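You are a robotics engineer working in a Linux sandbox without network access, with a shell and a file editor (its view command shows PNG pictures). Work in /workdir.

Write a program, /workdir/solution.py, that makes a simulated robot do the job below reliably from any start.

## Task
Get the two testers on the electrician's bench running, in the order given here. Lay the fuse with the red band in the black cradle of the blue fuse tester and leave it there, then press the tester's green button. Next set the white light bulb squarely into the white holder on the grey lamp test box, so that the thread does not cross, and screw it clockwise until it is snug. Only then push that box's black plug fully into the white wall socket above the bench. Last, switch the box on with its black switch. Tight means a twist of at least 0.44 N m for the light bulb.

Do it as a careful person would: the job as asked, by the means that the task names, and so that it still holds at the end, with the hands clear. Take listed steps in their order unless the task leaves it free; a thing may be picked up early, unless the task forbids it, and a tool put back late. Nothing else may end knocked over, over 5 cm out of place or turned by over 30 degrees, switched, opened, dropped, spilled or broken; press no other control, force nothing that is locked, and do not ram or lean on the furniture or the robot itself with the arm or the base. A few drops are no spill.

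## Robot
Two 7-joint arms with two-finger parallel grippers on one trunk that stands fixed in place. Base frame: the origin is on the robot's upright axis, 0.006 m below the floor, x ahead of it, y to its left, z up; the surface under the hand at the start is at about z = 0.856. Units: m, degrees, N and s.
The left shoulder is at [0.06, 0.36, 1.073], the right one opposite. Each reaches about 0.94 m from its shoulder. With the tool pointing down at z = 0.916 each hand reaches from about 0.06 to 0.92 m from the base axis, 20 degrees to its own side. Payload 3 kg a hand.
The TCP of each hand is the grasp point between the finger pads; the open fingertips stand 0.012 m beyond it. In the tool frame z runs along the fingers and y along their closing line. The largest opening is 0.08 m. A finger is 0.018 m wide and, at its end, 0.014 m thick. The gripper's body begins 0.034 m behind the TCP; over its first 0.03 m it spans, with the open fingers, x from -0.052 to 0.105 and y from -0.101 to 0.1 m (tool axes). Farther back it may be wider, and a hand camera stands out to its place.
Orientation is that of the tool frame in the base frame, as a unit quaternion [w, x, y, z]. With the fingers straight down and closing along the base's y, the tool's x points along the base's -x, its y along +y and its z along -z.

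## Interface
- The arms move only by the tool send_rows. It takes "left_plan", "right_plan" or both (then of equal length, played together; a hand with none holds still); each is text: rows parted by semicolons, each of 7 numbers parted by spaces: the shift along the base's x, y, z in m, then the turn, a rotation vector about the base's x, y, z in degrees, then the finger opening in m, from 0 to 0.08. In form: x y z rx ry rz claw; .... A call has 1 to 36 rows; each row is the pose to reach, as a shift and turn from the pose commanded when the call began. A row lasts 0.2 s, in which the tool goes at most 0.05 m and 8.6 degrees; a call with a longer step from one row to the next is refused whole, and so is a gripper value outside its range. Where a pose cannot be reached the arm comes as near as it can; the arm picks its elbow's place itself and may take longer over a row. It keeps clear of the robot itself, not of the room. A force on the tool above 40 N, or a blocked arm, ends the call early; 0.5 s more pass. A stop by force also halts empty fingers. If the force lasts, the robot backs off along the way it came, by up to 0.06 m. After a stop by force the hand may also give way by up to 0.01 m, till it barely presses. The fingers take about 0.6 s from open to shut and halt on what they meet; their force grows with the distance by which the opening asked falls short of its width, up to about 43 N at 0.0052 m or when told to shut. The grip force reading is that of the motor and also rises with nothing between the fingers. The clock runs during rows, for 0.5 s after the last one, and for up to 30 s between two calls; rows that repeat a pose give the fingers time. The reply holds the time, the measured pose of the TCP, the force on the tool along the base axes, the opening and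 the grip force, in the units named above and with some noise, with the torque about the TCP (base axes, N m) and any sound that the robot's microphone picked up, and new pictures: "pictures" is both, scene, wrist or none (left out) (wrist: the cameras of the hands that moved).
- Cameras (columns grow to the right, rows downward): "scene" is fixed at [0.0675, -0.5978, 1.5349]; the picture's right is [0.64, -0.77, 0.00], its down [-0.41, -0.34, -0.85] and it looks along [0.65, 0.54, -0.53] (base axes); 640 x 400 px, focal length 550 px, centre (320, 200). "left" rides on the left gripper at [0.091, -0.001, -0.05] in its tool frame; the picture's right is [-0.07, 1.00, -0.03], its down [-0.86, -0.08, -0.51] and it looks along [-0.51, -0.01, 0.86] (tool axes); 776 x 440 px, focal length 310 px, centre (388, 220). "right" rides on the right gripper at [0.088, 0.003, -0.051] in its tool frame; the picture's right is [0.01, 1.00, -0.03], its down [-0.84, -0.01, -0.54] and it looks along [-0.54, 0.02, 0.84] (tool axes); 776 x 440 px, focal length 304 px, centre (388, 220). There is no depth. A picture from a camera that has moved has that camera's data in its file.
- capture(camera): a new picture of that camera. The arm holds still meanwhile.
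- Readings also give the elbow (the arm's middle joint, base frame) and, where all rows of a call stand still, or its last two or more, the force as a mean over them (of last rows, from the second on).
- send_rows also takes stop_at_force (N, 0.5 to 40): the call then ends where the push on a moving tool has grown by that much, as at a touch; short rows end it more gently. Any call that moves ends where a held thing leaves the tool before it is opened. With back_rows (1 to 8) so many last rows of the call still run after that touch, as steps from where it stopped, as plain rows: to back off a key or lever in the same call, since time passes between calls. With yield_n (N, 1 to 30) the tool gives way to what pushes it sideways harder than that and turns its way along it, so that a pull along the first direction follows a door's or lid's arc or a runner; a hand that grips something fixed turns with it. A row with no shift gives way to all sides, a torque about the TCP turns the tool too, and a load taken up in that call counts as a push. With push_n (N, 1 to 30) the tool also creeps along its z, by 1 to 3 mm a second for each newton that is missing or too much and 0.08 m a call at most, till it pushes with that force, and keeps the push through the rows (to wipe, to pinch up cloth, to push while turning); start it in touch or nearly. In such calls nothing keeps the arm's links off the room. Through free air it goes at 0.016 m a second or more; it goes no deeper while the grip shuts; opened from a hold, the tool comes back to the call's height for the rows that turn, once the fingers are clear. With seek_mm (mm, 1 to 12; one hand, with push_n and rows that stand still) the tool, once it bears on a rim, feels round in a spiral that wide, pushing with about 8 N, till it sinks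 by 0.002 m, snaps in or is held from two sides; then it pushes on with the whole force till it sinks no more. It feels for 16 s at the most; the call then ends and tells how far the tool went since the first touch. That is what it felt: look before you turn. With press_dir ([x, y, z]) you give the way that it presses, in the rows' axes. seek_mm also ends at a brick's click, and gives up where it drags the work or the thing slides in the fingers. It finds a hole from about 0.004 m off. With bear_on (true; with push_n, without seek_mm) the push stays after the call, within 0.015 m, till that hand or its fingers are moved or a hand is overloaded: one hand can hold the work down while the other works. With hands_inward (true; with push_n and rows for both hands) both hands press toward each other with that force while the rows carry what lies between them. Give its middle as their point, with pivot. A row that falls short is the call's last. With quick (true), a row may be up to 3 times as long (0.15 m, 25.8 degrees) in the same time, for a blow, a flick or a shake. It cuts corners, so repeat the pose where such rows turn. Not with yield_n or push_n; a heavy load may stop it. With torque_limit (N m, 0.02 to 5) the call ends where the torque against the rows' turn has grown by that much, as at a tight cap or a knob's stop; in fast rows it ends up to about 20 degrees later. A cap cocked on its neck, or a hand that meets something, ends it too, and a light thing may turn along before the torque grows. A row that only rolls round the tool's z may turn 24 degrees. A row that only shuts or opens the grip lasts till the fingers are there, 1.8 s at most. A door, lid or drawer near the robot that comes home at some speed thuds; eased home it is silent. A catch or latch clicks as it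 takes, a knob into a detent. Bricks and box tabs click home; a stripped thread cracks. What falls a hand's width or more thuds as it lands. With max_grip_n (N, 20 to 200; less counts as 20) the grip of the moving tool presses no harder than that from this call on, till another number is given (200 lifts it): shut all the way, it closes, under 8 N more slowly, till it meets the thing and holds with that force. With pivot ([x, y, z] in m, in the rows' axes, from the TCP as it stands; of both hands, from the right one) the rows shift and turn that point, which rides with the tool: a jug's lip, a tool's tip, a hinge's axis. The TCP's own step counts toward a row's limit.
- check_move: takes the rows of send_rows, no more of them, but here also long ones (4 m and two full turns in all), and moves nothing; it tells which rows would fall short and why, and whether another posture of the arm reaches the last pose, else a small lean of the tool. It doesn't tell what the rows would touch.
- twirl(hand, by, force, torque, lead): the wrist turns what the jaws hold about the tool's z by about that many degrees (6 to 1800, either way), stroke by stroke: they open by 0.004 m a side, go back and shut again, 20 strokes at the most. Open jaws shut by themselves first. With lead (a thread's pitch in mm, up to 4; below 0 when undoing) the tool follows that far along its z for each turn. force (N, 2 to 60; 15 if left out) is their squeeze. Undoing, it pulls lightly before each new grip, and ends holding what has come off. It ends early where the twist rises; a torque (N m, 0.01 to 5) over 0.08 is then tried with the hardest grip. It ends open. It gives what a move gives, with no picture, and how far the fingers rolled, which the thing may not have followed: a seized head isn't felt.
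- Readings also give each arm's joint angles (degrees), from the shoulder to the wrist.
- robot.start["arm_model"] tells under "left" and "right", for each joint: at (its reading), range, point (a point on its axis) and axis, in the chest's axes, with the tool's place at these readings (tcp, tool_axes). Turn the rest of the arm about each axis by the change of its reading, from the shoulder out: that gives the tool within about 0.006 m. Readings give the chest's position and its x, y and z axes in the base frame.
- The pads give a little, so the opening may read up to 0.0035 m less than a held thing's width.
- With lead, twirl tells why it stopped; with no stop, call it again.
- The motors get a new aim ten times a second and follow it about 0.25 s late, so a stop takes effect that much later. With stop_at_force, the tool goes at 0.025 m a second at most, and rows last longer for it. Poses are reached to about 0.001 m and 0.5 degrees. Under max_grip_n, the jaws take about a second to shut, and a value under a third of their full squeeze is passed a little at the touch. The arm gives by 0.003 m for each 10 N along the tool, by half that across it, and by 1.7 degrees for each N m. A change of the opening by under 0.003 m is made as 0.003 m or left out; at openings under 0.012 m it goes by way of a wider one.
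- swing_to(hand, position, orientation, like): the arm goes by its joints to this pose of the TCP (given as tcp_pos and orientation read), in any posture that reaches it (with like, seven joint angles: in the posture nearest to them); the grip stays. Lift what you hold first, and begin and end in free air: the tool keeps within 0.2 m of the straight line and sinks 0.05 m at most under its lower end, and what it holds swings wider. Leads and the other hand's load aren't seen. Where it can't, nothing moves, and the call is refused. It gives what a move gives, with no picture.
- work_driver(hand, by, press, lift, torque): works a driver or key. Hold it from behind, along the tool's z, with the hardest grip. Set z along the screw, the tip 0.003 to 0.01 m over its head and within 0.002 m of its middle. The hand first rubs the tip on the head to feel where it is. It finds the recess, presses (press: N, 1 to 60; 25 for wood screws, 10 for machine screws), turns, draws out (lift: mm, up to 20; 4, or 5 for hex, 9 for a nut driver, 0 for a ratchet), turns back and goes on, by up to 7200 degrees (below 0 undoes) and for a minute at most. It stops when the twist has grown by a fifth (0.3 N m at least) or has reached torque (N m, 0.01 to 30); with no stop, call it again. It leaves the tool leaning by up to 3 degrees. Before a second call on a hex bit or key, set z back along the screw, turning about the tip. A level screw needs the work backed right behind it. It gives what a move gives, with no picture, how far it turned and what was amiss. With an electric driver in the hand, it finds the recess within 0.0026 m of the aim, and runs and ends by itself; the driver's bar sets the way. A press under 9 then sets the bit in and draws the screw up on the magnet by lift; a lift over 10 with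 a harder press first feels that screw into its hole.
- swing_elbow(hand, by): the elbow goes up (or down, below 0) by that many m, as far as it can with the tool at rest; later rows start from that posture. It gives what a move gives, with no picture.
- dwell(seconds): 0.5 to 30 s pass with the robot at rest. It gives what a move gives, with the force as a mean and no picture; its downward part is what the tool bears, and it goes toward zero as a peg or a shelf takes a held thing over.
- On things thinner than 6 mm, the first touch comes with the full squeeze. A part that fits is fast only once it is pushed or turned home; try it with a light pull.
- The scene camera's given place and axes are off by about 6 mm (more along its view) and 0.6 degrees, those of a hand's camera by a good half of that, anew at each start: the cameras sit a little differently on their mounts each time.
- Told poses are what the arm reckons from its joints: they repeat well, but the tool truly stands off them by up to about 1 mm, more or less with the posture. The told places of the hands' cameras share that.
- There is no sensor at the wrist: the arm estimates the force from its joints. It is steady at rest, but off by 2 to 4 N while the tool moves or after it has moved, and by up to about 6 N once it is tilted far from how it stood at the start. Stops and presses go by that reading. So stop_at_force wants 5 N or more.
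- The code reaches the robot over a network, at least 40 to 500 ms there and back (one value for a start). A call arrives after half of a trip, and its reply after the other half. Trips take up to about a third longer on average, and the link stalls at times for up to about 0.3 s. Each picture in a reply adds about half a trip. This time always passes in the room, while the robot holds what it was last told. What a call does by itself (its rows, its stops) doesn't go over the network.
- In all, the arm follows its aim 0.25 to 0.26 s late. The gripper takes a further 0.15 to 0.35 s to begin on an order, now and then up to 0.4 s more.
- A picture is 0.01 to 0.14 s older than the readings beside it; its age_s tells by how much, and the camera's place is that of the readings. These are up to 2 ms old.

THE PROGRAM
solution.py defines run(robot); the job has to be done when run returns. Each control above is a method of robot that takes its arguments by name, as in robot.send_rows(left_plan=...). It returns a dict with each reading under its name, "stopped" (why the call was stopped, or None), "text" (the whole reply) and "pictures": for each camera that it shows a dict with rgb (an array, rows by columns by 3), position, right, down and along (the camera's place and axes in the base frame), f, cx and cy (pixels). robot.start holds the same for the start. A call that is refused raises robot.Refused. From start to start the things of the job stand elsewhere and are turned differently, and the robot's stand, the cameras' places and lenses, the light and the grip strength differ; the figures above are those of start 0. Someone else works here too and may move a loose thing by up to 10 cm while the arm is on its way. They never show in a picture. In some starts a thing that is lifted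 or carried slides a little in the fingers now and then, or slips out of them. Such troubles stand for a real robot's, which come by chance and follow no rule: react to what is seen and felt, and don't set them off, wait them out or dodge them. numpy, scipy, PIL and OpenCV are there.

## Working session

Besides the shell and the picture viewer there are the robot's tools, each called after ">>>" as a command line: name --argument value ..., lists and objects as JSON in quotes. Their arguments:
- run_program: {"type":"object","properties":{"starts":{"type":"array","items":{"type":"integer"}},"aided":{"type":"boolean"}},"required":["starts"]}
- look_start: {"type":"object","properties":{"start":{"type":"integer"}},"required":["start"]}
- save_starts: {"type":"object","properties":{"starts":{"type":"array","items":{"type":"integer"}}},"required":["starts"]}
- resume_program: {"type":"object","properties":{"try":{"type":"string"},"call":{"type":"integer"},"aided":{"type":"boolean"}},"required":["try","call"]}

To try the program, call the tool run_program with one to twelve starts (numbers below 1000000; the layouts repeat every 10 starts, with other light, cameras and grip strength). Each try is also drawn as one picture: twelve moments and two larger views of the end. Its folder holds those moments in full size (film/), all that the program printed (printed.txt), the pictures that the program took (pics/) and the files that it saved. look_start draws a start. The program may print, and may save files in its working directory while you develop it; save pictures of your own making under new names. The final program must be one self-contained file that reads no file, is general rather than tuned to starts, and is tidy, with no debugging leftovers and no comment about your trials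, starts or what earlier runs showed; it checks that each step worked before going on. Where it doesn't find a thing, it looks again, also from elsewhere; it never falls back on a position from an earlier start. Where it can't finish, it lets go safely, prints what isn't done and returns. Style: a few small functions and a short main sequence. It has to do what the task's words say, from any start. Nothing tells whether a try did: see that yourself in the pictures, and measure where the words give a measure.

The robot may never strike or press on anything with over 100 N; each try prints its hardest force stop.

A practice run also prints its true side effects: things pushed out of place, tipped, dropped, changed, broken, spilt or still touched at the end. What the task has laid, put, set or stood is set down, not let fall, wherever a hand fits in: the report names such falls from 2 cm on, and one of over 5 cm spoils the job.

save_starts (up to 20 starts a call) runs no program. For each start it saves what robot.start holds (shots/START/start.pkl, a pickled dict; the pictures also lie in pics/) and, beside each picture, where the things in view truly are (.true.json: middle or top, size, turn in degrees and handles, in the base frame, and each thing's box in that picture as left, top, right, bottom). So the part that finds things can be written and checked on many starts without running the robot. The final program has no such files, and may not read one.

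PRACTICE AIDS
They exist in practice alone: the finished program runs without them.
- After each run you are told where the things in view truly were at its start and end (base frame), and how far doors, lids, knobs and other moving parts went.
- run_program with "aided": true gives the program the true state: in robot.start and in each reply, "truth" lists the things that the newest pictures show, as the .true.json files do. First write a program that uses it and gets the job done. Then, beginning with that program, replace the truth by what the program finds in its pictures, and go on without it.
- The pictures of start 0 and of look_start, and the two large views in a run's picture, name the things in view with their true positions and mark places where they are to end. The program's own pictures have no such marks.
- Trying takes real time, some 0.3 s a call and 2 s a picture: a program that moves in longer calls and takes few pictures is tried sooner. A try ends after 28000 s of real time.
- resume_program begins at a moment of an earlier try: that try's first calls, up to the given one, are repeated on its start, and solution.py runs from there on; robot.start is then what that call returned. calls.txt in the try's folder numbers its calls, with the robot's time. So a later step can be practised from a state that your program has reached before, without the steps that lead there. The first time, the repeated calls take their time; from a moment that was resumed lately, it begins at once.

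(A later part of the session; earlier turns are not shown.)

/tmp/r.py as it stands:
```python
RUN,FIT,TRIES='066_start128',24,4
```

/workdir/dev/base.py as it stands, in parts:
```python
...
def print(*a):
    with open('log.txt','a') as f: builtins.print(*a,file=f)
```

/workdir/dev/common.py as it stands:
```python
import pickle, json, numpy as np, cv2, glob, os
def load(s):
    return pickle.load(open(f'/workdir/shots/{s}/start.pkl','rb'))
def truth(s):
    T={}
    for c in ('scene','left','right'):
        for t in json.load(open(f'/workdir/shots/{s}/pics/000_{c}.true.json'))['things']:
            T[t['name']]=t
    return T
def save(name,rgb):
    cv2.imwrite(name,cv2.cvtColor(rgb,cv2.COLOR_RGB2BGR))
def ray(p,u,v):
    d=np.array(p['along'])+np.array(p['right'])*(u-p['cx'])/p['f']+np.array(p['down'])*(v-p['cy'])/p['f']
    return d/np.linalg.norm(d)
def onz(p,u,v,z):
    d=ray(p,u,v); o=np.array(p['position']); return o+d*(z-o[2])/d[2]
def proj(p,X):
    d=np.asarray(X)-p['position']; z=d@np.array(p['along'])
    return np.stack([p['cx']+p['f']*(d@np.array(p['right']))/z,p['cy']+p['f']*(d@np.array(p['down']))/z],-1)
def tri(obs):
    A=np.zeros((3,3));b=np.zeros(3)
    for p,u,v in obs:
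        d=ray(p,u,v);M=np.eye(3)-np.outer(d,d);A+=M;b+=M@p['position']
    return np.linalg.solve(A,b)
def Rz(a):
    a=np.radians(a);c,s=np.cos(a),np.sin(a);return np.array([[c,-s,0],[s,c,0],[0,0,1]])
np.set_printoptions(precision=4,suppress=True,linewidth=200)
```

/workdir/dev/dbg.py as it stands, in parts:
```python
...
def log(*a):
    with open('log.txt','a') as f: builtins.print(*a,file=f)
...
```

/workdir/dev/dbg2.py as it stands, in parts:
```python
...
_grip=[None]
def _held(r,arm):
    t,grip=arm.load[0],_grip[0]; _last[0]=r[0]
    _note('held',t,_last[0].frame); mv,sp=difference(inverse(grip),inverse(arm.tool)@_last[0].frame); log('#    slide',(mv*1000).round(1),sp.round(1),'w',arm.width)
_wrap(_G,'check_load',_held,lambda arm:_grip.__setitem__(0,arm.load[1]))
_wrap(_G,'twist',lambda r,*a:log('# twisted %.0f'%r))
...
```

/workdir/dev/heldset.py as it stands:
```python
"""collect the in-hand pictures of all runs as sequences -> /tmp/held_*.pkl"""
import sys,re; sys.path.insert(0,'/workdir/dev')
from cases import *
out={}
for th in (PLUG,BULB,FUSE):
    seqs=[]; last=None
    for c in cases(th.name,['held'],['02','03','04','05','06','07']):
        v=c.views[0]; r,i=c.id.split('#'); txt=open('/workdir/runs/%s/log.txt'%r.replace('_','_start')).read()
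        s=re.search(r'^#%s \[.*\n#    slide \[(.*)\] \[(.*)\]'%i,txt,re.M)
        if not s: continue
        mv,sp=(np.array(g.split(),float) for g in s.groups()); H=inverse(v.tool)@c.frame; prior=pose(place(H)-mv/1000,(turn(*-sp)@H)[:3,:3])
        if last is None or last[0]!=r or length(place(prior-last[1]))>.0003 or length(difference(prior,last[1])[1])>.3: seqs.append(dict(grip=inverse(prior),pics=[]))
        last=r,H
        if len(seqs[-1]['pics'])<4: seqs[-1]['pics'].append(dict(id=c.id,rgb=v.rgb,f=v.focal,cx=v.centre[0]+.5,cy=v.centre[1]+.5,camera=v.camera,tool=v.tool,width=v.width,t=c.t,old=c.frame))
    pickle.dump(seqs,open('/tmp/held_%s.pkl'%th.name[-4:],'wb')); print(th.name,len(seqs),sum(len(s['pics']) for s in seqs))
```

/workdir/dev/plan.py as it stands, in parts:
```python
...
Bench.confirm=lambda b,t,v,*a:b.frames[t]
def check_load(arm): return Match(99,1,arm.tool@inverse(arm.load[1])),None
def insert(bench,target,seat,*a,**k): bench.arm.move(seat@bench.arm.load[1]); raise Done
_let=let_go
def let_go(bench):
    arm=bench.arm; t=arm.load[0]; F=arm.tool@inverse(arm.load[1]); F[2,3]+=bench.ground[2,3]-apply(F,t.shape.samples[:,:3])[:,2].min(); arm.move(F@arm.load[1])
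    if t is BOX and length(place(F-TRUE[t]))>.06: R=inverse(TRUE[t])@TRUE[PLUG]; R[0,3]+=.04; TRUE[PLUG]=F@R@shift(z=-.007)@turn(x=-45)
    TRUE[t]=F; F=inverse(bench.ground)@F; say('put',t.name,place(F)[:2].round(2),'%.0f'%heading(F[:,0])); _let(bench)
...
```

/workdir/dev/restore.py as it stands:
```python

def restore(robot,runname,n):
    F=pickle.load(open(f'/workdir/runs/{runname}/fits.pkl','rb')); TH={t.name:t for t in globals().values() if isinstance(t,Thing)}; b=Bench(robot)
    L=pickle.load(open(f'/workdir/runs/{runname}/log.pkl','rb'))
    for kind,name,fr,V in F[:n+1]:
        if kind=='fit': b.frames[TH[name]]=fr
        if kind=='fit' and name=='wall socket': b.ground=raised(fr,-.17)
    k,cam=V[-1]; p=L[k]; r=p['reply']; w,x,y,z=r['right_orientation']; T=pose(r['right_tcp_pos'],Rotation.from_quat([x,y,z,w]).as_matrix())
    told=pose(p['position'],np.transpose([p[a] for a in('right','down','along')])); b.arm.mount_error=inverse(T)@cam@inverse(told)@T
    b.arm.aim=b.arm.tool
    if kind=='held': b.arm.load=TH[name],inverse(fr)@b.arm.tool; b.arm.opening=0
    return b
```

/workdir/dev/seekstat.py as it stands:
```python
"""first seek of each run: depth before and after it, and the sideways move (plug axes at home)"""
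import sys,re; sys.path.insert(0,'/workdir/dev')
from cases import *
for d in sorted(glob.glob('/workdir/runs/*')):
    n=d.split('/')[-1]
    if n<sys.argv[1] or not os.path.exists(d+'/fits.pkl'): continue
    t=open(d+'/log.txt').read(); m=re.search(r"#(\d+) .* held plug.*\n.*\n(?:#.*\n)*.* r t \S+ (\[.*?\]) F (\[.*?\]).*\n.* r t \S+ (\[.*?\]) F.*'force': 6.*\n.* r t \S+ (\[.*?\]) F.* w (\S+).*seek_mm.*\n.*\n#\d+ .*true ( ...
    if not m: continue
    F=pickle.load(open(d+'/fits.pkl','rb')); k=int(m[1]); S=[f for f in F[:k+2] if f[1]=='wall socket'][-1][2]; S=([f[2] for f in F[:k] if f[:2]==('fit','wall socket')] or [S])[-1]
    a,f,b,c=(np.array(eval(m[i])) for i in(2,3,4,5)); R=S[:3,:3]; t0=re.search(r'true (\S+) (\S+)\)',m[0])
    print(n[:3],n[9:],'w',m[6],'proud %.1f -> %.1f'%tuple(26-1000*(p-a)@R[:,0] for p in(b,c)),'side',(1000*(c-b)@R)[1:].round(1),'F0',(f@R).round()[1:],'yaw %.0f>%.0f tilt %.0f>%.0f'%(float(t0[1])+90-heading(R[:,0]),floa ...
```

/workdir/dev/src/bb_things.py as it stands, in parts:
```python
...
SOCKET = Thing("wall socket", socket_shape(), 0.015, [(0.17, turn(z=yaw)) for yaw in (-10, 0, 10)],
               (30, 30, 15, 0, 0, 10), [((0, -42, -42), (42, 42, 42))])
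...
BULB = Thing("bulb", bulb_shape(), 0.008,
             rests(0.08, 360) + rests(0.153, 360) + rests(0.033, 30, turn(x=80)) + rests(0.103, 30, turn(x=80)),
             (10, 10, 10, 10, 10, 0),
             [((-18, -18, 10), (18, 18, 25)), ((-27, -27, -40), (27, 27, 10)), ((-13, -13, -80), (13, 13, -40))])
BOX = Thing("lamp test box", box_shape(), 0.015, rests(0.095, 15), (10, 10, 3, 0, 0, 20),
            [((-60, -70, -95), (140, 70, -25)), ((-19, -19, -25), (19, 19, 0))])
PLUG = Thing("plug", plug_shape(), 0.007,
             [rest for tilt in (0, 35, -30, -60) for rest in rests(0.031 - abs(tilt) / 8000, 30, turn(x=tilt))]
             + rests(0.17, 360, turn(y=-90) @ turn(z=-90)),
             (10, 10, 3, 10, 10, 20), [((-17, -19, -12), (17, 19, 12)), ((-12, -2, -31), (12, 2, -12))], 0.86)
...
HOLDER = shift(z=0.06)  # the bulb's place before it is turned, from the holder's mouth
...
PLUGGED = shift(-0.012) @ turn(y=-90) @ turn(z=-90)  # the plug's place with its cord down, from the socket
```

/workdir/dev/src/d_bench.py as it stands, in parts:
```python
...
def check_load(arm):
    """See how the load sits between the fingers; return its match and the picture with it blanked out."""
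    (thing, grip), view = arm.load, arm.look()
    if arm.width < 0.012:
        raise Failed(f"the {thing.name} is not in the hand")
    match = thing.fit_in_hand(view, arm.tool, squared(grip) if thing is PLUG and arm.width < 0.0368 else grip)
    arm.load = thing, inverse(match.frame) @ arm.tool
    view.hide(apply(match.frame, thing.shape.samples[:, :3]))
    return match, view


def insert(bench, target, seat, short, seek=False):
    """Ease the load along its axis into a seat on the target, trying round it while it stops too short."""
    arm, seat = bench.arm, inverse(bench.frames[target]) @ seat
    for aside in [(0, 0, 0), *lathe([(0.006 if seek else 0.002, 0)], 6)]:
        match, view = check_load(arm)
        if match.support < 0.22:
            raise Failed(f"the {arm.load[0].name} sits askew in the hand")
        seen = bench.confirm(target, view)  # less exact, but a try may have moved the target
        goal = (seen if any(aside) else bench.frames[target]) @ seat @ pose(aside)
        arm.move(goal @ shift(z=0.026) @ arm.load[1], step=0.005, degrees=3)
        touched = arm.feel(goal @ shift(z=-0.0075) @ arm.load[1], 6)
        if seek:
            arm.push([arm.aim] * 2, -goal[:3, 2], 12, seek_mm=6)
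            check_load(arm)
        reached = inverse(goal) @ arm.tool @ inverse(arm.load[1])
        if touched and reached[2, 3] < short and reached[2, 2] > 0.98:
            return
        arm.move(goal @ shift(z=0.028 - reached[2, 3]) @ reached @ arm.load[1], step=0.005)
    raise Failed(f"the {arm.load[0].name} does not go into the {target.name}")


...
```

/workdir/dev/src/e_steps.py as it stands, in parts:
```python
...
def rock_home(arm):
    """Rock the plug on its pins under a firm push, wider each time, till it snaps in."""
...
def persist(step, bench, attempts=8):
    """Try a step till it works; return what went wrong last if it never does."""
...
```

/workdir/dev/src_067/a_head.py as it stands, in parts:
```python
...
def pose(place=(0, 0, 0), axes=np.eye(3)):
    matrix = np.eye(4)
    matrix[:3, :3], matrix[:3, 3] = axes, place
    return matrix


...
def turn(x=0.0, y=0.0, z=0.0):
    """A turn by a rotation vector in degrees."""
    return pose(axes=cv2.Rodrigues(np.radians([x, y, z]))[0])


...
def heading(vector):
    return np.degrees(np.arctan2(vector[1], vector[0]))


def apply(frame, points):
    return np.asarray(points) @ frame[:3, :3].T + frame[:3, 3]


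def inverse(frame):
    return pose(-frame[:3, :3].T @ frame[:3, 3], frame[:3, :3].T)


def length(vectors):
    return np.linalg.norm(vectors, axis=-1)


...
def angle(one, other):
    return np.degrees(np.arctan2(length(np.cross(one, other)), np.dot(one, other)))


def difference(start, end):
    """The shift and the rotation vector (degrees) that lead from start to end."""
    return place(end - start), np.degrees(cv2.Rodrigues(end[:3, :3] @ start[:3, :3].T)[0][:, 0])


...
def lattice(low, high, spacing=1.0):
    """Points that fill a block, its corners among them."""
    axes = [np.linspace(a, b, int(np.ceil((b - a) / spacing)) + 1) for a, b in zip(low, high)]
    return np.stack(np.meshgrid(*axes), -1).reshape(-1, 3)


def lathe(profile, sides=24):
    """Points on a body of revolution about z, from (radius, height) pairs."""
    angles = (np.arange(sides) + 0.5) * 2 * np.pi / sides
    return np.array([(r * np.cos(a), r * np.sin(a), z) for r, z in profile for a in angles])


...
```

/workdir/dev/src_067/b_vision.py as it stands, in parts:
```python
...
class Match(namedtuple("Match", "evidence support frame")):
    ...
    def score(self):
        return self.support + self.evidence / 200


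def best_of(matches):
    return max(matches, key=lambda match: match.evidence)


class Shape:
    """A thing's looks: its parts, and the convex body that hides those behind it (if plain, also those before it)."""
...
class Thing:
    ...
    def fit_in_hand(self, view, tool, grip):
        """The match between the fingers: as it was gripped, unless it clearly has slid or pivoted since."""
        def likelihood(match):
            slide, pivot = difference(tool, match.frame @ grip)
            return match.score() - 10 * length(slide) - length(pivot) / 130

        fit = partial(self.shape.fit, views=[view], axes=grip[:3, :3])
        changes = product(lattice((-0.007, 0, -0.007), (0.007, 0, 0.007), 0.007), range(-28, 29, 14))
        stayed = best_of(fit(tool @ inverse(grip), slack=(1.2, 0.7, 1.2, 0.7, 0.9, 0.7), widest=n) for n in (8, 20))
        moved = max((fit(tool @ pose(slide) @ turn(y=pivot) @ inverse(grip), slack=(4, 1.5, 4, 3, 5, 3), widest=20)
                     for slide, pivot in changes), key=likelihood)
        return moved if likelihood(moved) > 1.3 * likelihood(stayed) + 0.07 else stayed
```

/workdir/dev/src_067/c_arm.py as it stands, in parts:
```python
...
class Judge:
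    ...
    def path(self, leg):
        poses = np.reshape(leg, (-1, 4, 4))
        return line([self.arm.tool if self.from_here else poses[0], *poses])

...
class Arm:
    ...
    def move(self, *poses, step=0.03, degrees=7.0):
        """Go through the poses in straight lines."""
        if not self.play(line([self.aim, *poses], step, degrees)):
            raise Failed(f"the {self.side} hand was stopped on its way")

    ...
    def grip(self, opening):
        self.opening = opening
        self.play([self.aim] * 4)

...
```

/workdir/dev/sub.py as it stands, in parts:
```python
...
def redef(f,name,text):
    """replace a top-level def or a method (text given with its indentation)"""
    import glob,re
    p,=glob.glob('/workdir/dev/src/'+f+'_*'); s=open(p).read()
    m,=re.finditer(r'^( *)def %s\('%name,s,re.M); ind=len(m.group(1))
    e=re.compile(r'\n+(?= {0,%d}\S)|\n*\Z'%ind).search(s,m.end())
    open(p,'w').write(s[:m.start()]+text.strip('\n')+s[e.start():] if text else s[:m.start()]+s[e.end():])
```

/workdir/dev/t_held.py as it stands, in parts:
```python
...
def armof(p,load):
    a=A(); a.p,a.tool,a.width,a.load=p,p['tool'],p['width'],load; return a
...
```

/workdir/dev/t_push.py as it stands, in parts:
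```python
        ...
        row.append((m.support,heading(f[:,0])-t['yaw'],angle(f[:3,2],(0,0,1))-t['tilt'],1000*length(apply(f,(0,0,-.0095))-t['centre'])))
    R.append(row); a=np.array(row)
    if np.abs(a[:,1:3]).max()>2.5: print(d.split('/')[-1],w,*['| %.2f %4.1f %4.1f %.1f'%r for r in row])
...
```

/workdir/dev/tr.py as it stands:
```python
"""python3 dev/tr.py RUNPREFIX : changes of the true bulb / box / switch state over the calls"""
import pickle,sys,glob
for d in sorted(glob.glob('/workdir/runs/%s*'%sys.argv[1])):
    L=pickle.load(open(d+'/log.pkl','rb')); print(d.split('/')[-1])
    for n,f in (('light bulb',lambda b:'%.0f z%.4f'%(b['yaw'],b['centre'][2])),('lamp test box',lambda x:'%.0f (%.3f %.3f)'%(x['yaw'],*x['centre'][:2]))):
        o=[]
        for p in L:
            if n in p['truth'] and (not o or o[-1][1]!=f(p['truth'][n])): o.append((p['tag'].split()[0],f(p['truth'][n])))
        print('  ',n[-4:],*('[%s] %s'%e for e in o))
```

```bash
cd /workdir; grep -B7 -A3 -m1 seek_mm runs/066_start127/log.txt | cut -c1-330
```

```text
#    slide [ 0.1  0.6 -0.1] [-0.5  0.2  0.6] w 0.0402
.179 picture 42
#32 [179] held plug sup 0.51 ev 21 err [ 0.1 -0.8  1.4] yaw -86 tilt 90.7 (true -86 90)
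#    slide [ 0.3 -0.4 -0. ] [-0.1  0.1  0.1] w 0.0402
#33 [179] confirm wall socket sup 0.37 ev 5 err [ 0.5 -1.2  0.6] yaw 3 tilt 0.0 (true -85 90)
.180 send_rows r t 338.5 [0.9059, -0.3439, 1.0089] F [0.2, 5.6, -0.2] M [0.02, 0.39, -0.57] w 0.0402 q [-7, 45, 16, 83, -143, 48, -130]    
!181 send_rows r t 340.6 [0.9149, -0.3435, 1.0096] F [-0.1, 6.7, -1.1] M [0.01, 0.34, -0.67] w 0.0402 q [-7, 47, 15, 80, -142, 47, -131]  {'stop_at_force': 6}  stopped in row 7 (right hand): the force on the tool changed by as much as was asked; the commanded pose now lies on the row's lin
!182 send_rows r t 351.5 [0.9209, -0.35, 1.0123] F [0.3, 5.8, -1.3] M [-0.03, 0.54, -0.67] w 0.0402 q [-6, 47, 13, 78, -145, 43, -130]  {'push_n': 12, 'press_dir': [0.9979212348137951, 0.06444539632673311, -6.123233995736766e-17], 'seek_mm': 6}  stopped in row 2 (right hand): it sank and bears again, or is held from two sides; t
.183 picture 43
#34 [183] held plug sup 0.44 ev 13 err [-0.2 -2.5  0.9] yaw -83 tilt 88.5 (true -76 87)
#    slide [-1.  -1.3 -3.5] [ 0.9  0.5 -0.6] w 0.0402
```

```bash
cd /workdir; grep -c ALL_WAYS_UP dev/src/*; sed -i "s/'force': 6/force': 6/" dev/seekstat.py; python3 dev/seekstat.py 059
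```

```text
dev/src/a_head.py:0
dev/src/b_vision.py:0
dev/src/bb_things.py:1
dev/src/c_arm.py:0
dev/src/d_bench.py:1
dev/src/e_steps.py:0
059 14 w 0.0538 proud 11.4 -> 5.1 side [-0.4  0.3] F0 [-3. -1.] yaw -3>-2 tilt 0>1
059 4 w 0.036 proud 21.1 -> 12.3 side [-0.9 -1.2] F0 [3. 3.] yaw 1>0 tilt 1>3
059 7 w 0.0405 proud 15.8 -> 9.9 side [-0.3  0.7] F0 [ 1. -3.] yaw -5>-3 tilt 0>0
060 100 w 0.036 proud 17.2 -> 17.3 side [-1.2  6. ] F0 [-1. -2.] yaw -1>0 tilt -1>-7
060 101 w 0.036 proud 12.3 -> 7.2 side [0.2 0.4] F0 [-0. -0.] yaw -1>0 tilt 2>1
060 103 w 0.0354 proud 15.2 -> 13.1 side [-0.5  2.6] F0 [5. 3.] yaw 0>2 tilt 4>0
060 104 w 0.0537 proud 15.2 -> 3.6 side [-0.1  0.3] F0 [8. 1.] yaw 1>-0 tilt 0>0
060 105 w 0.0361 proud 14.1 -> 6.3 side [0.1 0.5] F0 [-1. -2.] yaw 1>-1 tilt 0>-1
060 106 w 0.0378 proud 18.1 -> 8.2 side [-1.  -1.2] F0 [-3.  0.] yaw 2>3 tilt -1>-1
060 108 w 0.0371 proud 13.3 -> 7.0 side [-0.6  0.6] F0 [-1. -0.] yaw 3>3 tilt 1>2
060 109 w 0.04 proud 20.7 -> 6.0 side [1.6 6.1] F0 [1. 1.] yaw 2>-1 tilt -1>-1
060 27 w 0.0397 proud 18.7 -> 11.3 side [ 3.5 -1.3] F0 [ 5. -2.] yaw -11>-6 tilt 0>0
061 100 w 0.036 proud 18.1 -> 6.1 side [ 0.3 -0.5] F0 [-1. -2.] yaw -0>-0 tilt 0>-1
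061 102 w 0.04 proud 11.2 -> 6.1 side [-0.1  0.1] F0 [-4. -3.] yaw -1>1 tilt 0>0
061 107 w 0.0403 proud 16.7 -> 5.7 side [-0.2  1.7] F0 [ 0. -3.] yaw -1>0 tilt 0>-1
061 108 w 0.0381 proud 15.5 -> 6.8 side [-0.5 -0.3] F0 [1. 1.] yaw 0>2 tilt 2>2
061 110 w 0.0359 proud 17.6 -> 6.3 side [-0.6 -0.9] F0 [ 3. -1.] yaw 0>0 tilt -1>-1
064 111 w 0.0362 proud 11.9 -> 4.3 side [-0.3 -0.6] F0 [-1.  0.] yaw 3>3 tilt 0>1
064 112 w 0.04 proud 13.5 -> 5.4 side [-0.7 -0.3] F0 [ 1. -4.] yaw 0>2 tilt 0>0
064 113 w 0.0359 proud 12.9 -> 4.5 side [-0.9  1.5] F0 [ 1. -2.] yaw -1>1 tilt 3>1
064 114 w 0.0538 proud 13.5 -> 5.9 side [ 0.3 -0.3] F0 [0. 3.] yaw 1>0 tilt 1>1
064 115 w 0.036 proud 12.1 -> 5.4 side [-0.1 -0.2] F0 [ 0. -1.] yaw -1>-1 tilt -1>0
064 117 w 0.0396 proud 16.1 -> 4.7 side [-1.5  0.8] F0 [ 3. -2.] yaw -0>3 tilt 0>-1
064 118 w 0.0528 proud 10.7 -> 5.3 side [-0.3  0.8] F0 [ 3. -4.] yaw -1>1 tilt 0>-2
064 119 w 0.0402 proud 13.5 -> 5.9 side [ 2.  -0.6] F0 [ 0. -2.] yaw 1>-2 tilt 0>1
065 117 w 0.0398 proud 19.3 -> 10.1 side [-5.   3.1] F0 [ 3. -2.] yaw 2>5 tilt -1>-2
066 116 w 0.0395 proud 21.0 -> 16.1 side [-4.4  2.6] F0 [ 0. -3.] yaw 38>48 tilt -2>-4
066 120 w 0.036 proud 13.2 -> 6.2 side [-0.1 -0.5] F0 [ 3. -2.] yaw -0>-0 tilt 0>0
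066 121 w 0.037 proud 15.7 -> 13.1 side [-0.2  0. ] F0 [1. 2.] yaw -5>-4 tilt 4>4
066 122 w 0.04 proud 13.7 -> 6.0 side [-0.8  0. ] F0 [-1. -1.] yaw -0>2 tilt 0>0
066 123 w 0.0361 proud 18.8 -> 10.6 side [-0.3 -2.4] F0 [-0. -1.] yaw -0>-2 tilt 0>-3
066 124 w 0.0537 proud 10.8 -> 4.7 side [-0.2 -0.4] F0 [-0. -4.] yaw 0>0 tilt 0>0
066 125 w 0.036 proud 11.9 -> 6.1 side [-0.1  0.1] F0 [-1. -2.] yaw -0>-0 tilt -1>0
066 126 w 0.04 proud 13.2 -> 5.4 side [-0.6 -0.3] F0 [-1.  1.] yaw 0>2 tilt 0>0
066 127 w 0.0402 proud 17.0 -> 11.4 side [-6.9  2.7] F0 [ 6. -0.] yaw 0>10 tilt 0>-3
066 129 w 0.04 proud 11.3 -> 5.3 side [0.1 0.3] F0 [-1. -2.] yaw -0>-2 tilt 0>0
```

```bash
cd /workdir; sed -i 's/^SL=.*; R=\[\]/SL=[(1.2,.7,1.2,.7,.9,.7),(.8,.6,.8,.7,1.8,.7),(.6,.6,.6,.7,2.2,.7),(1,.7,1,.7,3,.7),(.5,.5,.5,.7,3,.7)]; R=[]/' dev/t_push.py; sed -i 's/    R.append(row); a=np.array(row)/    a=np.array(row); R+=[row]*bool(np.abs(a[:,1]).max()<25)/' dev/t_push.py; python3 dev/t_push.py; cat dev/t_held.py | cut -c1-260
```

```text
059_start4 0.036 | 0.61 -0.5 -3.9 1.1 | 0.61 -0.5 -3.7 1.0 | 0.61 -0.5 -3.7 1.1 | 0.61 -0.5 -3.5 1.0 | 0.61 -0.5 -3.7 1.1
059_start7 0.0405 | 0.45  3.6  0.1 1.2 | 0.48  3.0  0.3 1.4 | 0.47  3.1  0.2 1.3 | 0.48  2.7  0.4 1.5 | 0.48  3.0  0.2 1.3
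060_start100 0.036 | 0.42  0.2  6.9 7.7 | 0.39  0.2  6.9 8.1 | 0.39  0.1  5.4 7.7 | 0.46  0.2  2.4 6.5 | 0.38  0.2  4.9 7.7
060_start103 0.0354 | 0.53 -0.5 -1.3 1.5 | 0.51 -0.5 -1.9 1.7 | 0.51 -0.5 -2.5 1.8 | 0.53 -0.5 -0.3 1.5 | 0.41 -0.6 -2.9 1.9
060_start106 0.0378 | 0.28 -4.2  1.2 2.5 | 0.31 -4.2  0.7 2.6 | 0.31 -4.1  0.8 2.6 | 0.32 -4.2  0.5 2.6 | 0.30 -4.2  0.9 2.6
060_start108 0.0371 | 0.49 -2.4 -2.5 1.1 | 0.49 -2.4 -2.6 1.2 | 0.48 -2.4 -2.6 1.2 | 0.49 -2.4 -2.8 1.2 | 0.48 -2.4 -2.5 1.2
060_start27 0.0397 | 0.55  7.2  0.9 2.1 | 0.44  6.8  0.9 2.3 | 0.49  8.8  0.6 2.8 | 0.52  7.6  0.7 2.4 | 0.44  9.5  0.6 3.1
061_start110 0.0359 | 0.41 -0.2  1.2 2.2 | 0.44 -0.1  1.2 2.1 | 0.44 -0.1  1.3 2.0 | 0.46 -0.1  3.6 1.7 | 0.44 -0.1  1.3 2.0
064_start113 0.0359 | 0.39  0.3 -1.8 0.6 | 0.39  0.3 -1.8 0.7 | 0.38  0.4 -1.5 1.0 | 0.39  0.4 -2.8 0.5 | 0.36  0.5 -0.8 1.3
065_start117 0.0398 | 0.33 -3.5  2.4 2.9 | 0.37 -1.0  2.0 2.2 | 0.32  0.9  1.9 2.1 | 0.41  3.6  1.4 1.9 | 0.36  2.3  1.6 1.8
066_start116 0.0395 | 0.25 -44.3  3.3 8.2 | 0.27 -44.3  3.3 8.4 | 0.26 -44.5  3.2 8.4 | 0.26 -43.9  3.3 8.2 | 0.23 -45.0  3.2 8.3
066_start121 0.037 | 0.65  4.6 -3.4 0.6 | 0.65  4.6 -3.6 0.6 | 0.65  4.6 -3.7 0.6 | 0.65  4.6 -3.9 0.7 | 0.65  4.6 -3.9 0.6
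066_start123 0.0361 | 0.46  1.6  4.4 3.5 | 0.43  1.6  4.9 3.5 | 0.43  1.6  5.0 3.5 | 0.45  1.7  5.5 3.2 | 0.43  1.6  5.0 3.5
066_start127 0.0402 | 0.44 -7.3  1.5 2.7 | 0.40 -4.3  1.8 2.6 | 0.40  0.3  2.2 2.3 | 0.45  2.4  2.0 2.0 | 0.46  4.2  1.6 2.0
35 [[0.51, 2.4, 1.93, 2.16], [0.51, 2.04, 1.96, 2.16], [0.5, 2.13, 1.88, 2.14], [0.51, 2.11, 1.8, 1.96], [0.5, 2.41, 1.86, 2.13]]
"""python3 dev/t_held.py fuse|plug|bulb [patch.py] : replay the in-hand fits in sequence"""
import sys,time; sys.path.insert(0,'/workdir/dev')
from cases import *
for _f in 'cd': exec(open(glob.glob('/workdir/dev/src/%s_*'%_f)[0]).read())
TH=dict(plug=(PLUG,-.0095),bulb=(BULB,-.0265),fuse=(FUSE,0))
class A:
    def look(s):
        v=View(s.p,s.p['camera']); v.rgb=s.p['rgb']
        for f in fingers(s.width-0.001,1.1*np.vstack([FINGER_TIP,FINGER_ROOT])): v.hide(apply(s.tool,f))
        return v
def armof(p,load):
    a=A(); a.p,a.tool,a.width,a.load=p,p['tool'],p['width'],load; return a
if __name__=='__main__':
    for f in sys.argv[2:]: exec(open(f).read())
    th,off=TH[sys.argv[1]]; E=[]; t0=time.time()
    for s in pickle.load(open('/tmp/held_%s.pkl'%sys.argv[1],'rb')):
        load=th,s['grip']; out=[]; bad=False
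        for p in s['pics']:
            a=armof(p,load); m,_=check_load(a); load=a.load
            e=1000*length(apply(m.frame,(0,0,off))-p['t']['centre']); t=angle(m.frame[:3,2],(0,0,1))-p['t'].get('tilt',0)
            if th is FUSE and p['width']>.03: t=0
            E.append((e,abs(t),m.support)); bad|=e>3.5 or abs(t)>4.5; out.append('%.2f e%.0f t%.0f'%(m.support,e,t))
        if bad: print(s['pics'][0]['id'],'w%.0f'%(1000*p['width']),' | '.join(out),flush=True)
    E=np.array(E); print(sys.argv[1:],'n',len(E),'e>3.5',(E[:,0]>3.5).sum(),'t>4.5',(E[:,1]>4.5).sum(),'median',np.median(E,0).round(2),'sup p5 %.2f'%np.percentile(E[:,2],5),'%.0fs'%(time.time()-t0))
```

```bash
cd /workdir; rm -f /tmp/odd.pkl /tmp/plain.pkl; sed -i "s/\['02','03','04','05','06','07'\]/['04','05','06','07','08']/" dev/heldset.py; python3 dev/heldset.py; G=median dev/th; sed -i 's/slack=(1.2, 0.7, 1.2, 0.7, 0.9, 0.7)/slack=(1, 0.7, 1, 0.7, 3, 0.7)/' dev/src/b_vision.py; G=median dev/th
```

```text
plug 114 335
bulb 63 177
red fuse 49 149
['plug'] n 335 e>3.5 20 t>4.5 12 median [1.19 0.72 0.57] sup p5 0.39 119s
['fuse'] n 149 e>3.5 3 t>4.5 3 median [1.25 0.71 0.5 ] sup p5 0.35 37s
['bulb'] n 177 e>3.5 2 t>4.5 1 median [1.21 0.37 0.56] sup p5 0.41 71s
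['plug'] n 335 e>3.5 13 t>4.5 15 median [1.18 0.67 0.58] sup p5 0.39 117s
['fuse'] n 149 e>3.5 4 t>4.5 2 median [1.22 0.84 0.51] sup p5 0.36 39s
['bulb'] n 177 e>3.5 2 t>4.5 1 median [1.17 0.44 0.56] sup p5 0.42 70s
```

```bash
cd /workdir; cat /tmp/o1 /tmp/o2 | cut -c1-120
```

```text
041_7#13 w45 0.46 e8 t4
041_8#15 w36 0.49 e2 t3 | 0.60 e1 t-3 | 0.52 e3 t-5 | 0.57 e2 t-4
042_14#13 w36 0.60 e1 t-0 | 0.28 e20 t3 | 0.20 e20 t2
043_7#14 w45 0.46 e4 t2 | 0.51 e2 t-2
044_2#43 w36 0.54 e1 t-2 | 0.55 e3 t-5 | 0.54 e2 t-5 | 0.54 e2 t-4
044_5#30 w36 0.60 e1 t0 | 0.60 e1 t-4 | 0.63 e1 t-5 | 0.60 e1 t-4
044_7#30 w45 0.50 e13 t9 | 0.43 e13 t8
047_17#30 w42 0.27 e8 t2 | 0.47 e1 t-1
047_27#29 w41 0.43 e2 t6 | 0.52 e3 t2
053_17#2 w40 0.51 e1 t-3 | 0.61 e1 t7
056_17#6 w36 0.57 e2 t5 | 0.55 e1 t-3
066_116#57 w36 0.43 e18 t-131 | 0.34 e18 t-2 | 0.42 e19 t-2 | 0.41 e18 t-1
066_116#68 w36 0.53 e1 t0 | 0.49 e1 t1 | 0.50 e0 t1 | 0.44 e11 t-16
066_123#29 w36 0.79 e1 t0 | 0.62 e2 t3 | 0.60 e2 t1 | 0.48 e3 t5
067_128#15 w36 0.54 e1 t2 | 0.55 e4 t-8 | 0.58 e3 t-6 | 0.55 e3 t-6
['plug'] n 335 e>3.5 13 t>4.5 15 median [1.18 0.67 0.58] sup p5 0.39 117s
047_24#13 w16 0.48 e1 t4 | 0.64 e2 t-5 | 0.64 e2 t-5
059_14#13 w15 0.52 e2 t1 | 0.42 e4 t1 | 0.41 e4 t-1
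060_100#12 w49 0.36 e4 t0 | 0.31 e2 t0 | 0.33 e2 t0 | 0.41 e2 t0
061_100#12 w49 0.37 e3 t0 | 0.34 e4 t0 | 0.35 e3 t0
['fuse'] n 149 e>3.5 4 t>4.5 2 median [1.22 0.84 0.51] sup p5 0.36 39s
041_8#8 w57 0.64 e1 t0 | 0.42 e3 t-0 | 0.41 e4 t0
066_128#24 w30 0.61 e1 t1 | 0.12 e116 t-76
['bulb'] n 177 e>3.5 2 t>4.5 1 median [1.17 0.44 0.56] sup p5 0.42 70s
```

```bash
cd /workdir; cat > /tmp/t_h2.py <<'E'
import sys; sys.path.insert(0,'/workdir/dev')
import t_held
from t_held import *
P=eval(sys.argv[1]); cur=[0]; _f=Shape.fit
def fit(s,frame,views,slack,widest=8,axes=np.eye(3)):
    if slack[0]==1: slack=(1.2,.7,1.2,.7,cur[0],.7) if cur[0]<2 else (1,.7,1,.7,cur[0],.7)
    return _f(s,frame,views,slack,widest,axes)
Shape.fit=fit; E=[[],[],[],[]]
for s in pickle.load(open('/tmp/held_plug.pkl','rb')):
    load=PLUG,s['grip']
    if len(s['pics'])<3 or s['pics'][0]['id'][:7] in('066_116','042_14#'): continue
    for k,p in enumerate(s['pics']):
        cur[0]=P[k]; a=armof(p,load); m,_=check_load(a); load=a.load; f=m.frame; t=p['t']
        E[k].append((np.hypot(angle(f[:3,2],(0,0,1))-t['tilt'],(heading(f[:,0])-t['yaw']+180)%360-180),1000*length(apply(f,(0,0,-.0095))-t['centre'])))
print(P,*['| n%d rms %.2f >4: %d e %.2f'%(len(e),np.sqrt(np.mean(np.minimum(np.array(e)[:,0],10)**2)),(np.array(e)[:,0]>4).sum(),np.mean(np.minimum(np.array(e)[:,1],6))) for e in E])
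E
printf '%s\n' '.9,.9,.9,.9' '.9,.9,.9,3' '.9,3,3,3' '3,3,3,3' '1.8,1.8,1.8,1.8' '.9,1.8,1.8,3' | xargs -P2 -n1 python3 /tmp/t_h2.py
```

```text
(0.9, 0.9, 0.9, 0.9) | n58 rms 1.61 >4: 0 e 1.32 | n58 rms 2.13 >4: 3 e 1.25 | n58 rms 2.29 >4: 4 e 1.33 | n51 rms 2.56 >4: 8 e 1.45
(0.9, 0.9, 0.9, 3) | n58 rms 1.61 >4: 0 e 1.32 | n58 rms 2.13 >4: 3 e 1.25 | n58 rms 2.29 >4: 4 e 1.33 | n51 rms 2.46 >4: 6 e 1.34
(3, 3, 3, 3) | n58 rms 1.67 >4: 0 e 1.26 | n58 rms 2.30 >4: 5 e 1.23 | n58 rms 2.49 >4: 8 e 1.32 | n51 rms 2.67 >4: 8 e 1.34
(0.9, 3, 3, 3) | n58 rms 1.61 >4: 0 e 1.32 | n58 rms 2.20 >4: 4 e 1.25 | n58 rms 2.44 >4: 8 e 1.33 | n51 rms 2.63 >4: 9 e 1.35
(1.8, 1.8, 1.8, 1.8) | n58 rms 1.66 >4: 1 e 1.27 | n58 rms 2.12 >4: 3 e 1.21 | n58 rms 2.38 >4: 6 e 1.32 | n51 rms 2.48 >4: 7 e 1.33
(0.9, 1.8, 1.8, 3) | n58 rms 1.61 >4: 0 e 1.32 | n58 rms 2.05 >4: 2 e 1.24 | n58 rms 2.34 >4: 5 e 1.32 | n51 rms 2.53 >4: 6 e 1.35
```

```bash
cd /workdir; python3 - <<'E'
import sys; sys.path.insert(0,'dev'); from sub import *
redef('b','fit_in_hand','''
    def fit_in_hand(self, view, tool, grip, play):
        """The match between the fingers: as gripped, give or take some degrees of play, unless it clearly has moved."""
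        def likelihood(match):
            slide, pivot = difference(tool, match.frame @ grip)
            return match.score() - 10 * length(slide) - length(pivot) / 130

        fit = partial(self.shape.fit, views=[view], axes=grip[:3, :3])
        changes = product(lattice((-0.007, 0, -0.007), (0.007, 0, 0.007), 0.007), range(-28, 29, 14))
        stayed = best_of(fit(tool @ inverse(grip), slack=(1.1, 0.7, 1.1, 0.7, play, 0.7), widest=n) for n in (8, 20))
        moved = max((fit(tool @ pose(slide) @ turn(y=pivot) @ inverse(grip), slack=(4, 1.5, 4, 3, 5, 3), widest=20)
                     for slide, pivot in changes), key=likelihood)
        return moved if likelihood(moved) > 1.3 * likelihood(stayed) + 0.07 else stayed
''')
sub('d','def check_load(arm):','def check_load(arm, play=1):')
sub('d','arm.width < 0.0368 else grip)','arm.width < 0.0368 else grip, play)')
sub('d','''            check_load(arm)
        reached''','''            check_load(arm, play=3)
        reached''')
sub('d','''    for aside in [(0, 0, 0), *lathe([(0.006 if seek else 0.002, 0)], 6)]:''','''    for tried, aside in enumerate([(0, 0, 0), (0, 0, 0), *lathe([(0.005 if seek else 0.002, 0)], 6)]):''')
sub('d','seen if any(aside) else','seen if tried else')
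E
sed -i 's/^def _held(r,arm):/def _held(r,arm,*a,**k):/; s/_held,lambda arm:/_held,lambda arm,*a,**k:/' dev/dbg2.py; sed -i 's/^def check_load(arm):/def check_load(arm,play=1):/' dev/plan.py
echo "RUN,FIT,TRIES='066_start127',32,2" > /tmp/r.py; cat > dev/x_ins.py <<'E'

def run(robot):
    b=restore(robot,RUN,FIT); b.frames[BULB]=b.frames[BOX]@HOLDER; log('## plug_in')
    def go(b):
        if AFTER_SEEK:
            check_load(b.arm,3); b.arm.move(pose(.015*(b.frames[SOCKET]@PLUGGED)[:3,2])@b.arm.aim,step=.005)
        insert(b, SOCKET, b.frames[SOCKET] @ PLUGGED, 0.015, seek=True); rock_home(b.arm); let_go(b)
    with suppress(Failed): go(b)
    persist(plug_in,b,TRIES)
E
echo AFTER_SEEK=1 >> /tmp/r.py; dev/mk dev/restore.py /tmp/r.py dev/x_ins.py
```

```text
(no output)
```

>>> resume_program --try "066_start127" --call 182 --aided true

```text
start 127: the program ran to its end; ended at 422 s after 43 calls; force stops 0; side effects: none; picture: runs/068_start127/film.png
truly, at the start (base frame, m): red fuse middle [0.395, 0.271, 0.849], turned 54.0 degrees; fuse cradle top [0.497, 0.288, 0.881], turned -86.0 degrees; fuse test button middle [0.585, 0.249, 0.885], slid to -0.0 (shut 0.0, open 0.004); lamp test box middle [0.842, -0.09, 0.887], turned -117.0 degrees; lamp test box plug middle [0.917, -0.258, 0.863], turned -13.0 degrees; lamp test box socket middle [0.963, -0.324, 1.01], turned -85.0 degrees; lamp test switch middle [0.746, -0.098, 0.869], turned to -0.0 degrees (shut 0.0, open 50.0); links packet middle [0.801, 0.366, 1.295], turned -89.0 degrees; couplers drawer middle [0.834, 0.168, 1.232], slid to 0.0252 (shut 0.0, open 0.128); tails drawer middle [0.851, 0.269, 1.297], slid to 0.0 (shut 0.0, open 0.128); links drawer middle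 [0.818, 0.367, 1.297], slid to 0.0252 (shut 0.0, open 0.128); buttons drawer middle [0.851, 0.269, 1.232], slid to 0.0 (shut 0.0, open 0.128); chocs drawer middle [0.851, 0.269, 1.362], slid to 0.0 (shut 0.0, open 0.128); caps drawer middle [0.859, 0.17, 1.297], slid to -0.0 (shut 0.0, open 0.128); sleeving drawer middle [0.825, 0.267, 1.427], slid to 0.0255 (shut 0.0, open 0.128); sleeving packet middle [0.828, 0.267, 1.425], turned -85.0 degrees
truly, at the end (base frame, m): red fuse middle [0.5, 0.285, 0.89], turned 91.0 degrees; fuse cradle top [0.497, 0.288, 0.881], turned -86.0 degrees; fuse test button middle [0.585, 0.249, 0.886], slid to -0.0 (shut 0.0, open 0.004); lamp test box middle [0.857, -0.148, 0.887], turned -94.0 degrees; lamp test box plug middle [0.949, -0.325, 1.01], turned -86.0 degrees; lamp test box socket middle [0.963, -0.324, 1.01], turned -85.0 degrees; lamp test switch middle [0.771, -0.192, 0.869], turned to -0.0 degrees (shut 0.0, open 50.0); lamp test box cord middle [0.927, -0.293, 0.916]; markers drawer middle [0.882, -0.13, 1.232], slid to -0.0 (shut 0.0, open 0.128); light bulb middle [0.859, -0.108, 0.966], turned 102.0 degrees; saddles drawer middle [0.857, -0.131, 1.297], slid to 0.0252 (shut 0.0, open 0.128); lock rings drawer middle [0.875, -0.03, 1.232], slid to 0.0 (shut 0.0, open 0.128); earths drawer middle [0.882, -0.13, 1.362], slid to 0.0 (shut 0.0, open 0.128); crimps packet middle [0.852, -0.032, 1.295], turned -85.0 degrees; crimps drawer middle [0.849, -0.032, 1.297], slid to 0.0253 (shut 0.0, open 0.128); double socket plate middle [0.561, -0.254, 0.853], turned -84.0 degrees
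truly, parts that move: fuse test button slides from 0 (shut) to 4 (open) mm: -0 at the start, -0 to 2.6 on the way, -0 at the end; lamp test switch turns from 0 (shut) to 50 (open) degrees: -0 at the start, -0 to -0 on the way, -0 at the end; couplers drawer slides from 0 (shut) to 128 (open) mm: 25.2 at the start, 25.2 to 25.2 on the way, 25.2 at the end; tails drawer slides from 0 (shut) to 128 (open) mm: 0 at the start, 0 to 0 on the way, 0 at the end; links drawer slides from 0 (shut) to 128 (open) mm: 25.2 at the start, 25.2 to 25.2 on the way, 25.2 at the end; buttons drawer slides from 0 (shut) to 128 (open) mm: 0 at the start, 0 to 0 on the way, 0 at the end; chocs drawer slides from 0 (shut) to 128 (open) mm: 0 at the start, 0 to 0 on the way, 0 at the end; caps drawer slides from 0 (shut) to 128 (open) mm: -0 at the start, -0 to -0 on the way, -0 at the end
```

```bash
cd /workdir; A='## plug_in' W=150 dev/lg 068 '^[!]|FAILED|held|slide|seek|push_n' | head -30; for r in 066_start127 064_start117 061_start107 060_start27; do python3 dev/tr.py $r | grep -v bulb; done; A='## plug_in' W=130 dev/lg 066_start127 '.' | sed -n '/^#28/,/^#31/p'
```

```text
=== 068_start127
#0 [1] held plug sup 0.58 ev 28 err [-0.6 -3.3 0.5] yaw -87 tilt 87.2 (true -76 87)
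# slide [-1.7 0.7 13.7] [3.4 -0.8 -1.2] w 0.0402
#1 [3] held plug sup 0.58 ev 28 err [-0.8 -2.3 0.1] yaw -86 tilt 87.2 (true -76 87)
# slide [0.3 0. -0.6] [0.1 0.6 0.6] w 0.0402
!5 r t 356.0 [0.9152, -0.3446, 1.0109] F [1.7, 6.3, 0.7] M [0.08, 0.46, -0.64] w 0.0402 {'force': 6} 
!6 r t 362.5 [0.9209, -0.3501, 1.0101] F [-0.4, 5.9, 2.5] M [-0.05, 0.32, -0.82] w 0.0402 {'push_n': 12, 'seek_mm': 6} 
#3 [7] held plug sup 0.53 ev 22 err [-0.8 -2.7 -0.1] yaw -85 tilt 90.7 (true -75 91)
# slide [0.1 0.2 -0.1] [-0.1 1.7 0.4] w 0.0402
#4 [9] held plug sup 0.54 ev 23 err [-1. -2.3 0.6] yaw -85 tilt 90.6 (true -75 90)
# slide [0.1 -0.3 -0.1] [0.2 0.1 0.4] w 0.0402
!11 r t 367.1 [0.9155, -0.3456, 1.0113] F [1.0, 6.3, 0.3] M [-0.01, 0.18, -0.69] w 0.0402 {'force': 6} 
!12 r t 372.6 [0.9211, -0.3498, 1.0109] F [-1.2, 5.6, 2.2] M [0.18, 0.39, -0.76] w 0.0402 {'push_n': 12, 'seek_mm': 6} 
#6 [13] held plug sup 0.56 ev 26 err [0.3 -1.8 0.1] yaw -80 tilt 90.1 (true -76 90)
# slide [-0.2 0.2 0.7] [-0.5 6.7 0.6] w 0.0402
#7 [15] held plug sup 0.58 ev 28 err [-0.3 -1.3 -0.1] yaw -79 tilt 89.9 (true -76 89)
# slide [0.1 0. 0.1] [0.2 0.2 0.1] w 0.0402
!17 r t 377.3 [0.9143, -0.3483, 1.014] F [1.6, 7.4, -0.6] M [0.08, 0.33, -0.69] w 0.0402 {'force': 6} 
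!18 r t 382.7 [0.9224, -0.3468, 1.0109] F [2.8, 5.5, 1.3] M [-0.01, 0.36, -0.73] w 0.0402 {'push_n': 12, 'seek_mm': 6} 
#9 [19] held plug sup 0.56 ev 25 err [0.6 -1.2 1.] yaw -81 tilt 89.7 (true -81 90)
# slide [0.3 0.7 0.2] [-0.3 3.8 0.1] w 0.0402
!20 r t 388.6 [0.9354, -0.3426, 1.0105] F [-30.8, 3.6, 2.4] M [0.17, -0.16, -0.77] w 0.0402 {'push_n': 30} snap 
066_start127
    box [0] -117 (0.842 -0.090) [149] -116 (0.843 -0.091) [178] -97 (0.849 -0.137) [179] -97 (0.849 -0.138) [183] -95 (0.854 -0.146) [195] -94 (0.857 -0.152) [232] -116 (0.802 -0.114) [238] -115 (0.803 -0.123)
064_start117
    box [0] -117 (0.842 -0.090) [149] -118 (0.840 -0.090) [175] -113 (0.798 -0.174) [180] -109 (0.806 -0.177) [188] -108 (0.808 -0.178) [232] -108 (0.808 -0.177)
061_start107
    box [0] -117 (0.842 -0.090) [149] -116 (0.842 -0.090) [178] -115 (0.818 -0.117) [183] -112 (0.823 -0.120) [192] -110 (0.826 -0.121)
060_start27
    box [0] -117 (0.842 -0.090) [150] -116 (0.843 -0.091) [178] -120 (0.824 -0.109) [180] -119 (0.825 -0.110) [185] -116 (0.830 -0.113) [195] -112 (0.837 -0.117)
#28 [159] fit plug sup 0.65 ev 127 err [-0.2 0. 0.6] yaw -18 tilt 15.2 (true -19 15)
. allows False
. allows False
. allows False
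. allows True
# chose cost -7.4 -13/40/-0.6 -> -21/90/-0.0 gap 12 38 open 0.052
.160 swing_to r t 295.7 [0.8842, -0.249, 0.9667] F [1.5, 2.2, 2.0] M [-0.14, 0.43, -0.26] w 0.0801 dq 0.6 
.161 swing_to r t 297.2 [0.9093, -0.2623, 0.9306] F [2.4, 1.6, 1.5] M [0.04, 0.36, -0.11] w 0.0801 dq 1.1 
.162 r t 299.0 [0.9093, -0.2626, 0.9305] F [2.3, 1.2, 2.2] M [0.08, 0.39, -0.08] w 0.0519 
.163 picture 39
#29 [163] confirm plug sup 0.60 ev 42 err [0.3 -0.8 0.4] yaw -18 tilt 15.2 (true -19 15)
.164 r t 306.2 [0.925, -0.2657, 0.8847] F [2.6, 0.6, 4.6] M [-0.09, 0.49, -0.03] w 0.0522 {'force': 9} 
.165 r t 307.9 [0.9249, -0.2654, 0.8842] F [3.3, 0.8, 2.9] M [-0.09, 0.43, 0.01] w 0.0402 
.166 r t 309.1 [0.9247, -0.2651, 0.8956] F [1.4, 1.9, -0.5] M [-0.1, 0.16, -0.22] w 0.0402 
.167 r t 313.6 [0.8773, -0.2223, 0.9755] F [4.2, 0.4, 2.5] M [-0.25, 0.56, -0.18] w 0.0402 
.168 picture 40
#30 [168] held plug sup 0.54 ev 25 err [1.9 -0.2 0.3] yaw -34 tilt 73.9 (true -34 74)
# slide [0.2 1.7 1.4] [-0.3 0.9 0.6] w 0.0402
# chose cost 0.0 -22/90/-0.0 -> -22/90/-0.0 gap 39 open 0.050
# chose cost 0.8 45/30/-0.4 -> 45/30/0.5 gap 54 open 0.040
.169 swing_to r t 319.1 [0.8189, -0.1907, 0.9728] F [3.2, 0.8, 1.0] M [-0.34, 0.38, -0.02] w 0.0402 dq 4.6 
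.170 swing_to r t 320.5 [0.7575, -0.2389, 0.9792] F [2.6, 0.5, -2.9] M [-0.1, 0.2, 0.03] w 0.0402 dq 0.5 
.171 swing_to r t 321.3 [0.7482, -0.2409, 0.9697] F [1.7, -0.4, -1.8] M [0.13, 0.11, 0.07] w 0.0402 dq 0.9 
.172 r t 329.2 [0.7482, -0.2408, 0.9695] F [0.6, -0.9, -1.8] M [-0.23, 0.29, -0.2] w 0.0402 
.173 r t 330.8 [0.7483, -0.2412, 0.9688] F [0.8, -2.5, -3.6] M [-0.05, 0.25, -0.1] w 0.0402 
# chose cost 0.0 -22/90/-0.0 -> -22/90/-0.0 gap 39 open 0.050
.174 swing_to r t 333.0 [0.8091, -0.2345, 1.0021] F [2.4, 0.1, -4.0] M [-0.25, 0.34, -0.08] w 0.0402 dq 3.3 
.175 swing_to r t 334.2 [0.8531, -0.3119, 0.985] F [1.4, 5.9, -3.0] M [-0.28, 0.46, -0.31] w 0.0402 dq 2.9 
.176 swing_to r t 335.5 [0.8809, -0.341, 0.9998] F [1.0, 5.9, -3.1] M [-0.29, 0.26, -0.26] w 0.0402 dq 3.1 
.177 swing_to r t 336.8 [0.9039, -0.3434, 1.0096] F [1.2, 6.1, -0.6] M [0.04, 0.37, -0.75] w 0.0402 dq 4.2 
.178 picture 41
#31 [178] held plug sup 0.51 ev 21 err [1. -1.1 0.8] yaw -86 tilt 90.5 (true -86 90)
```

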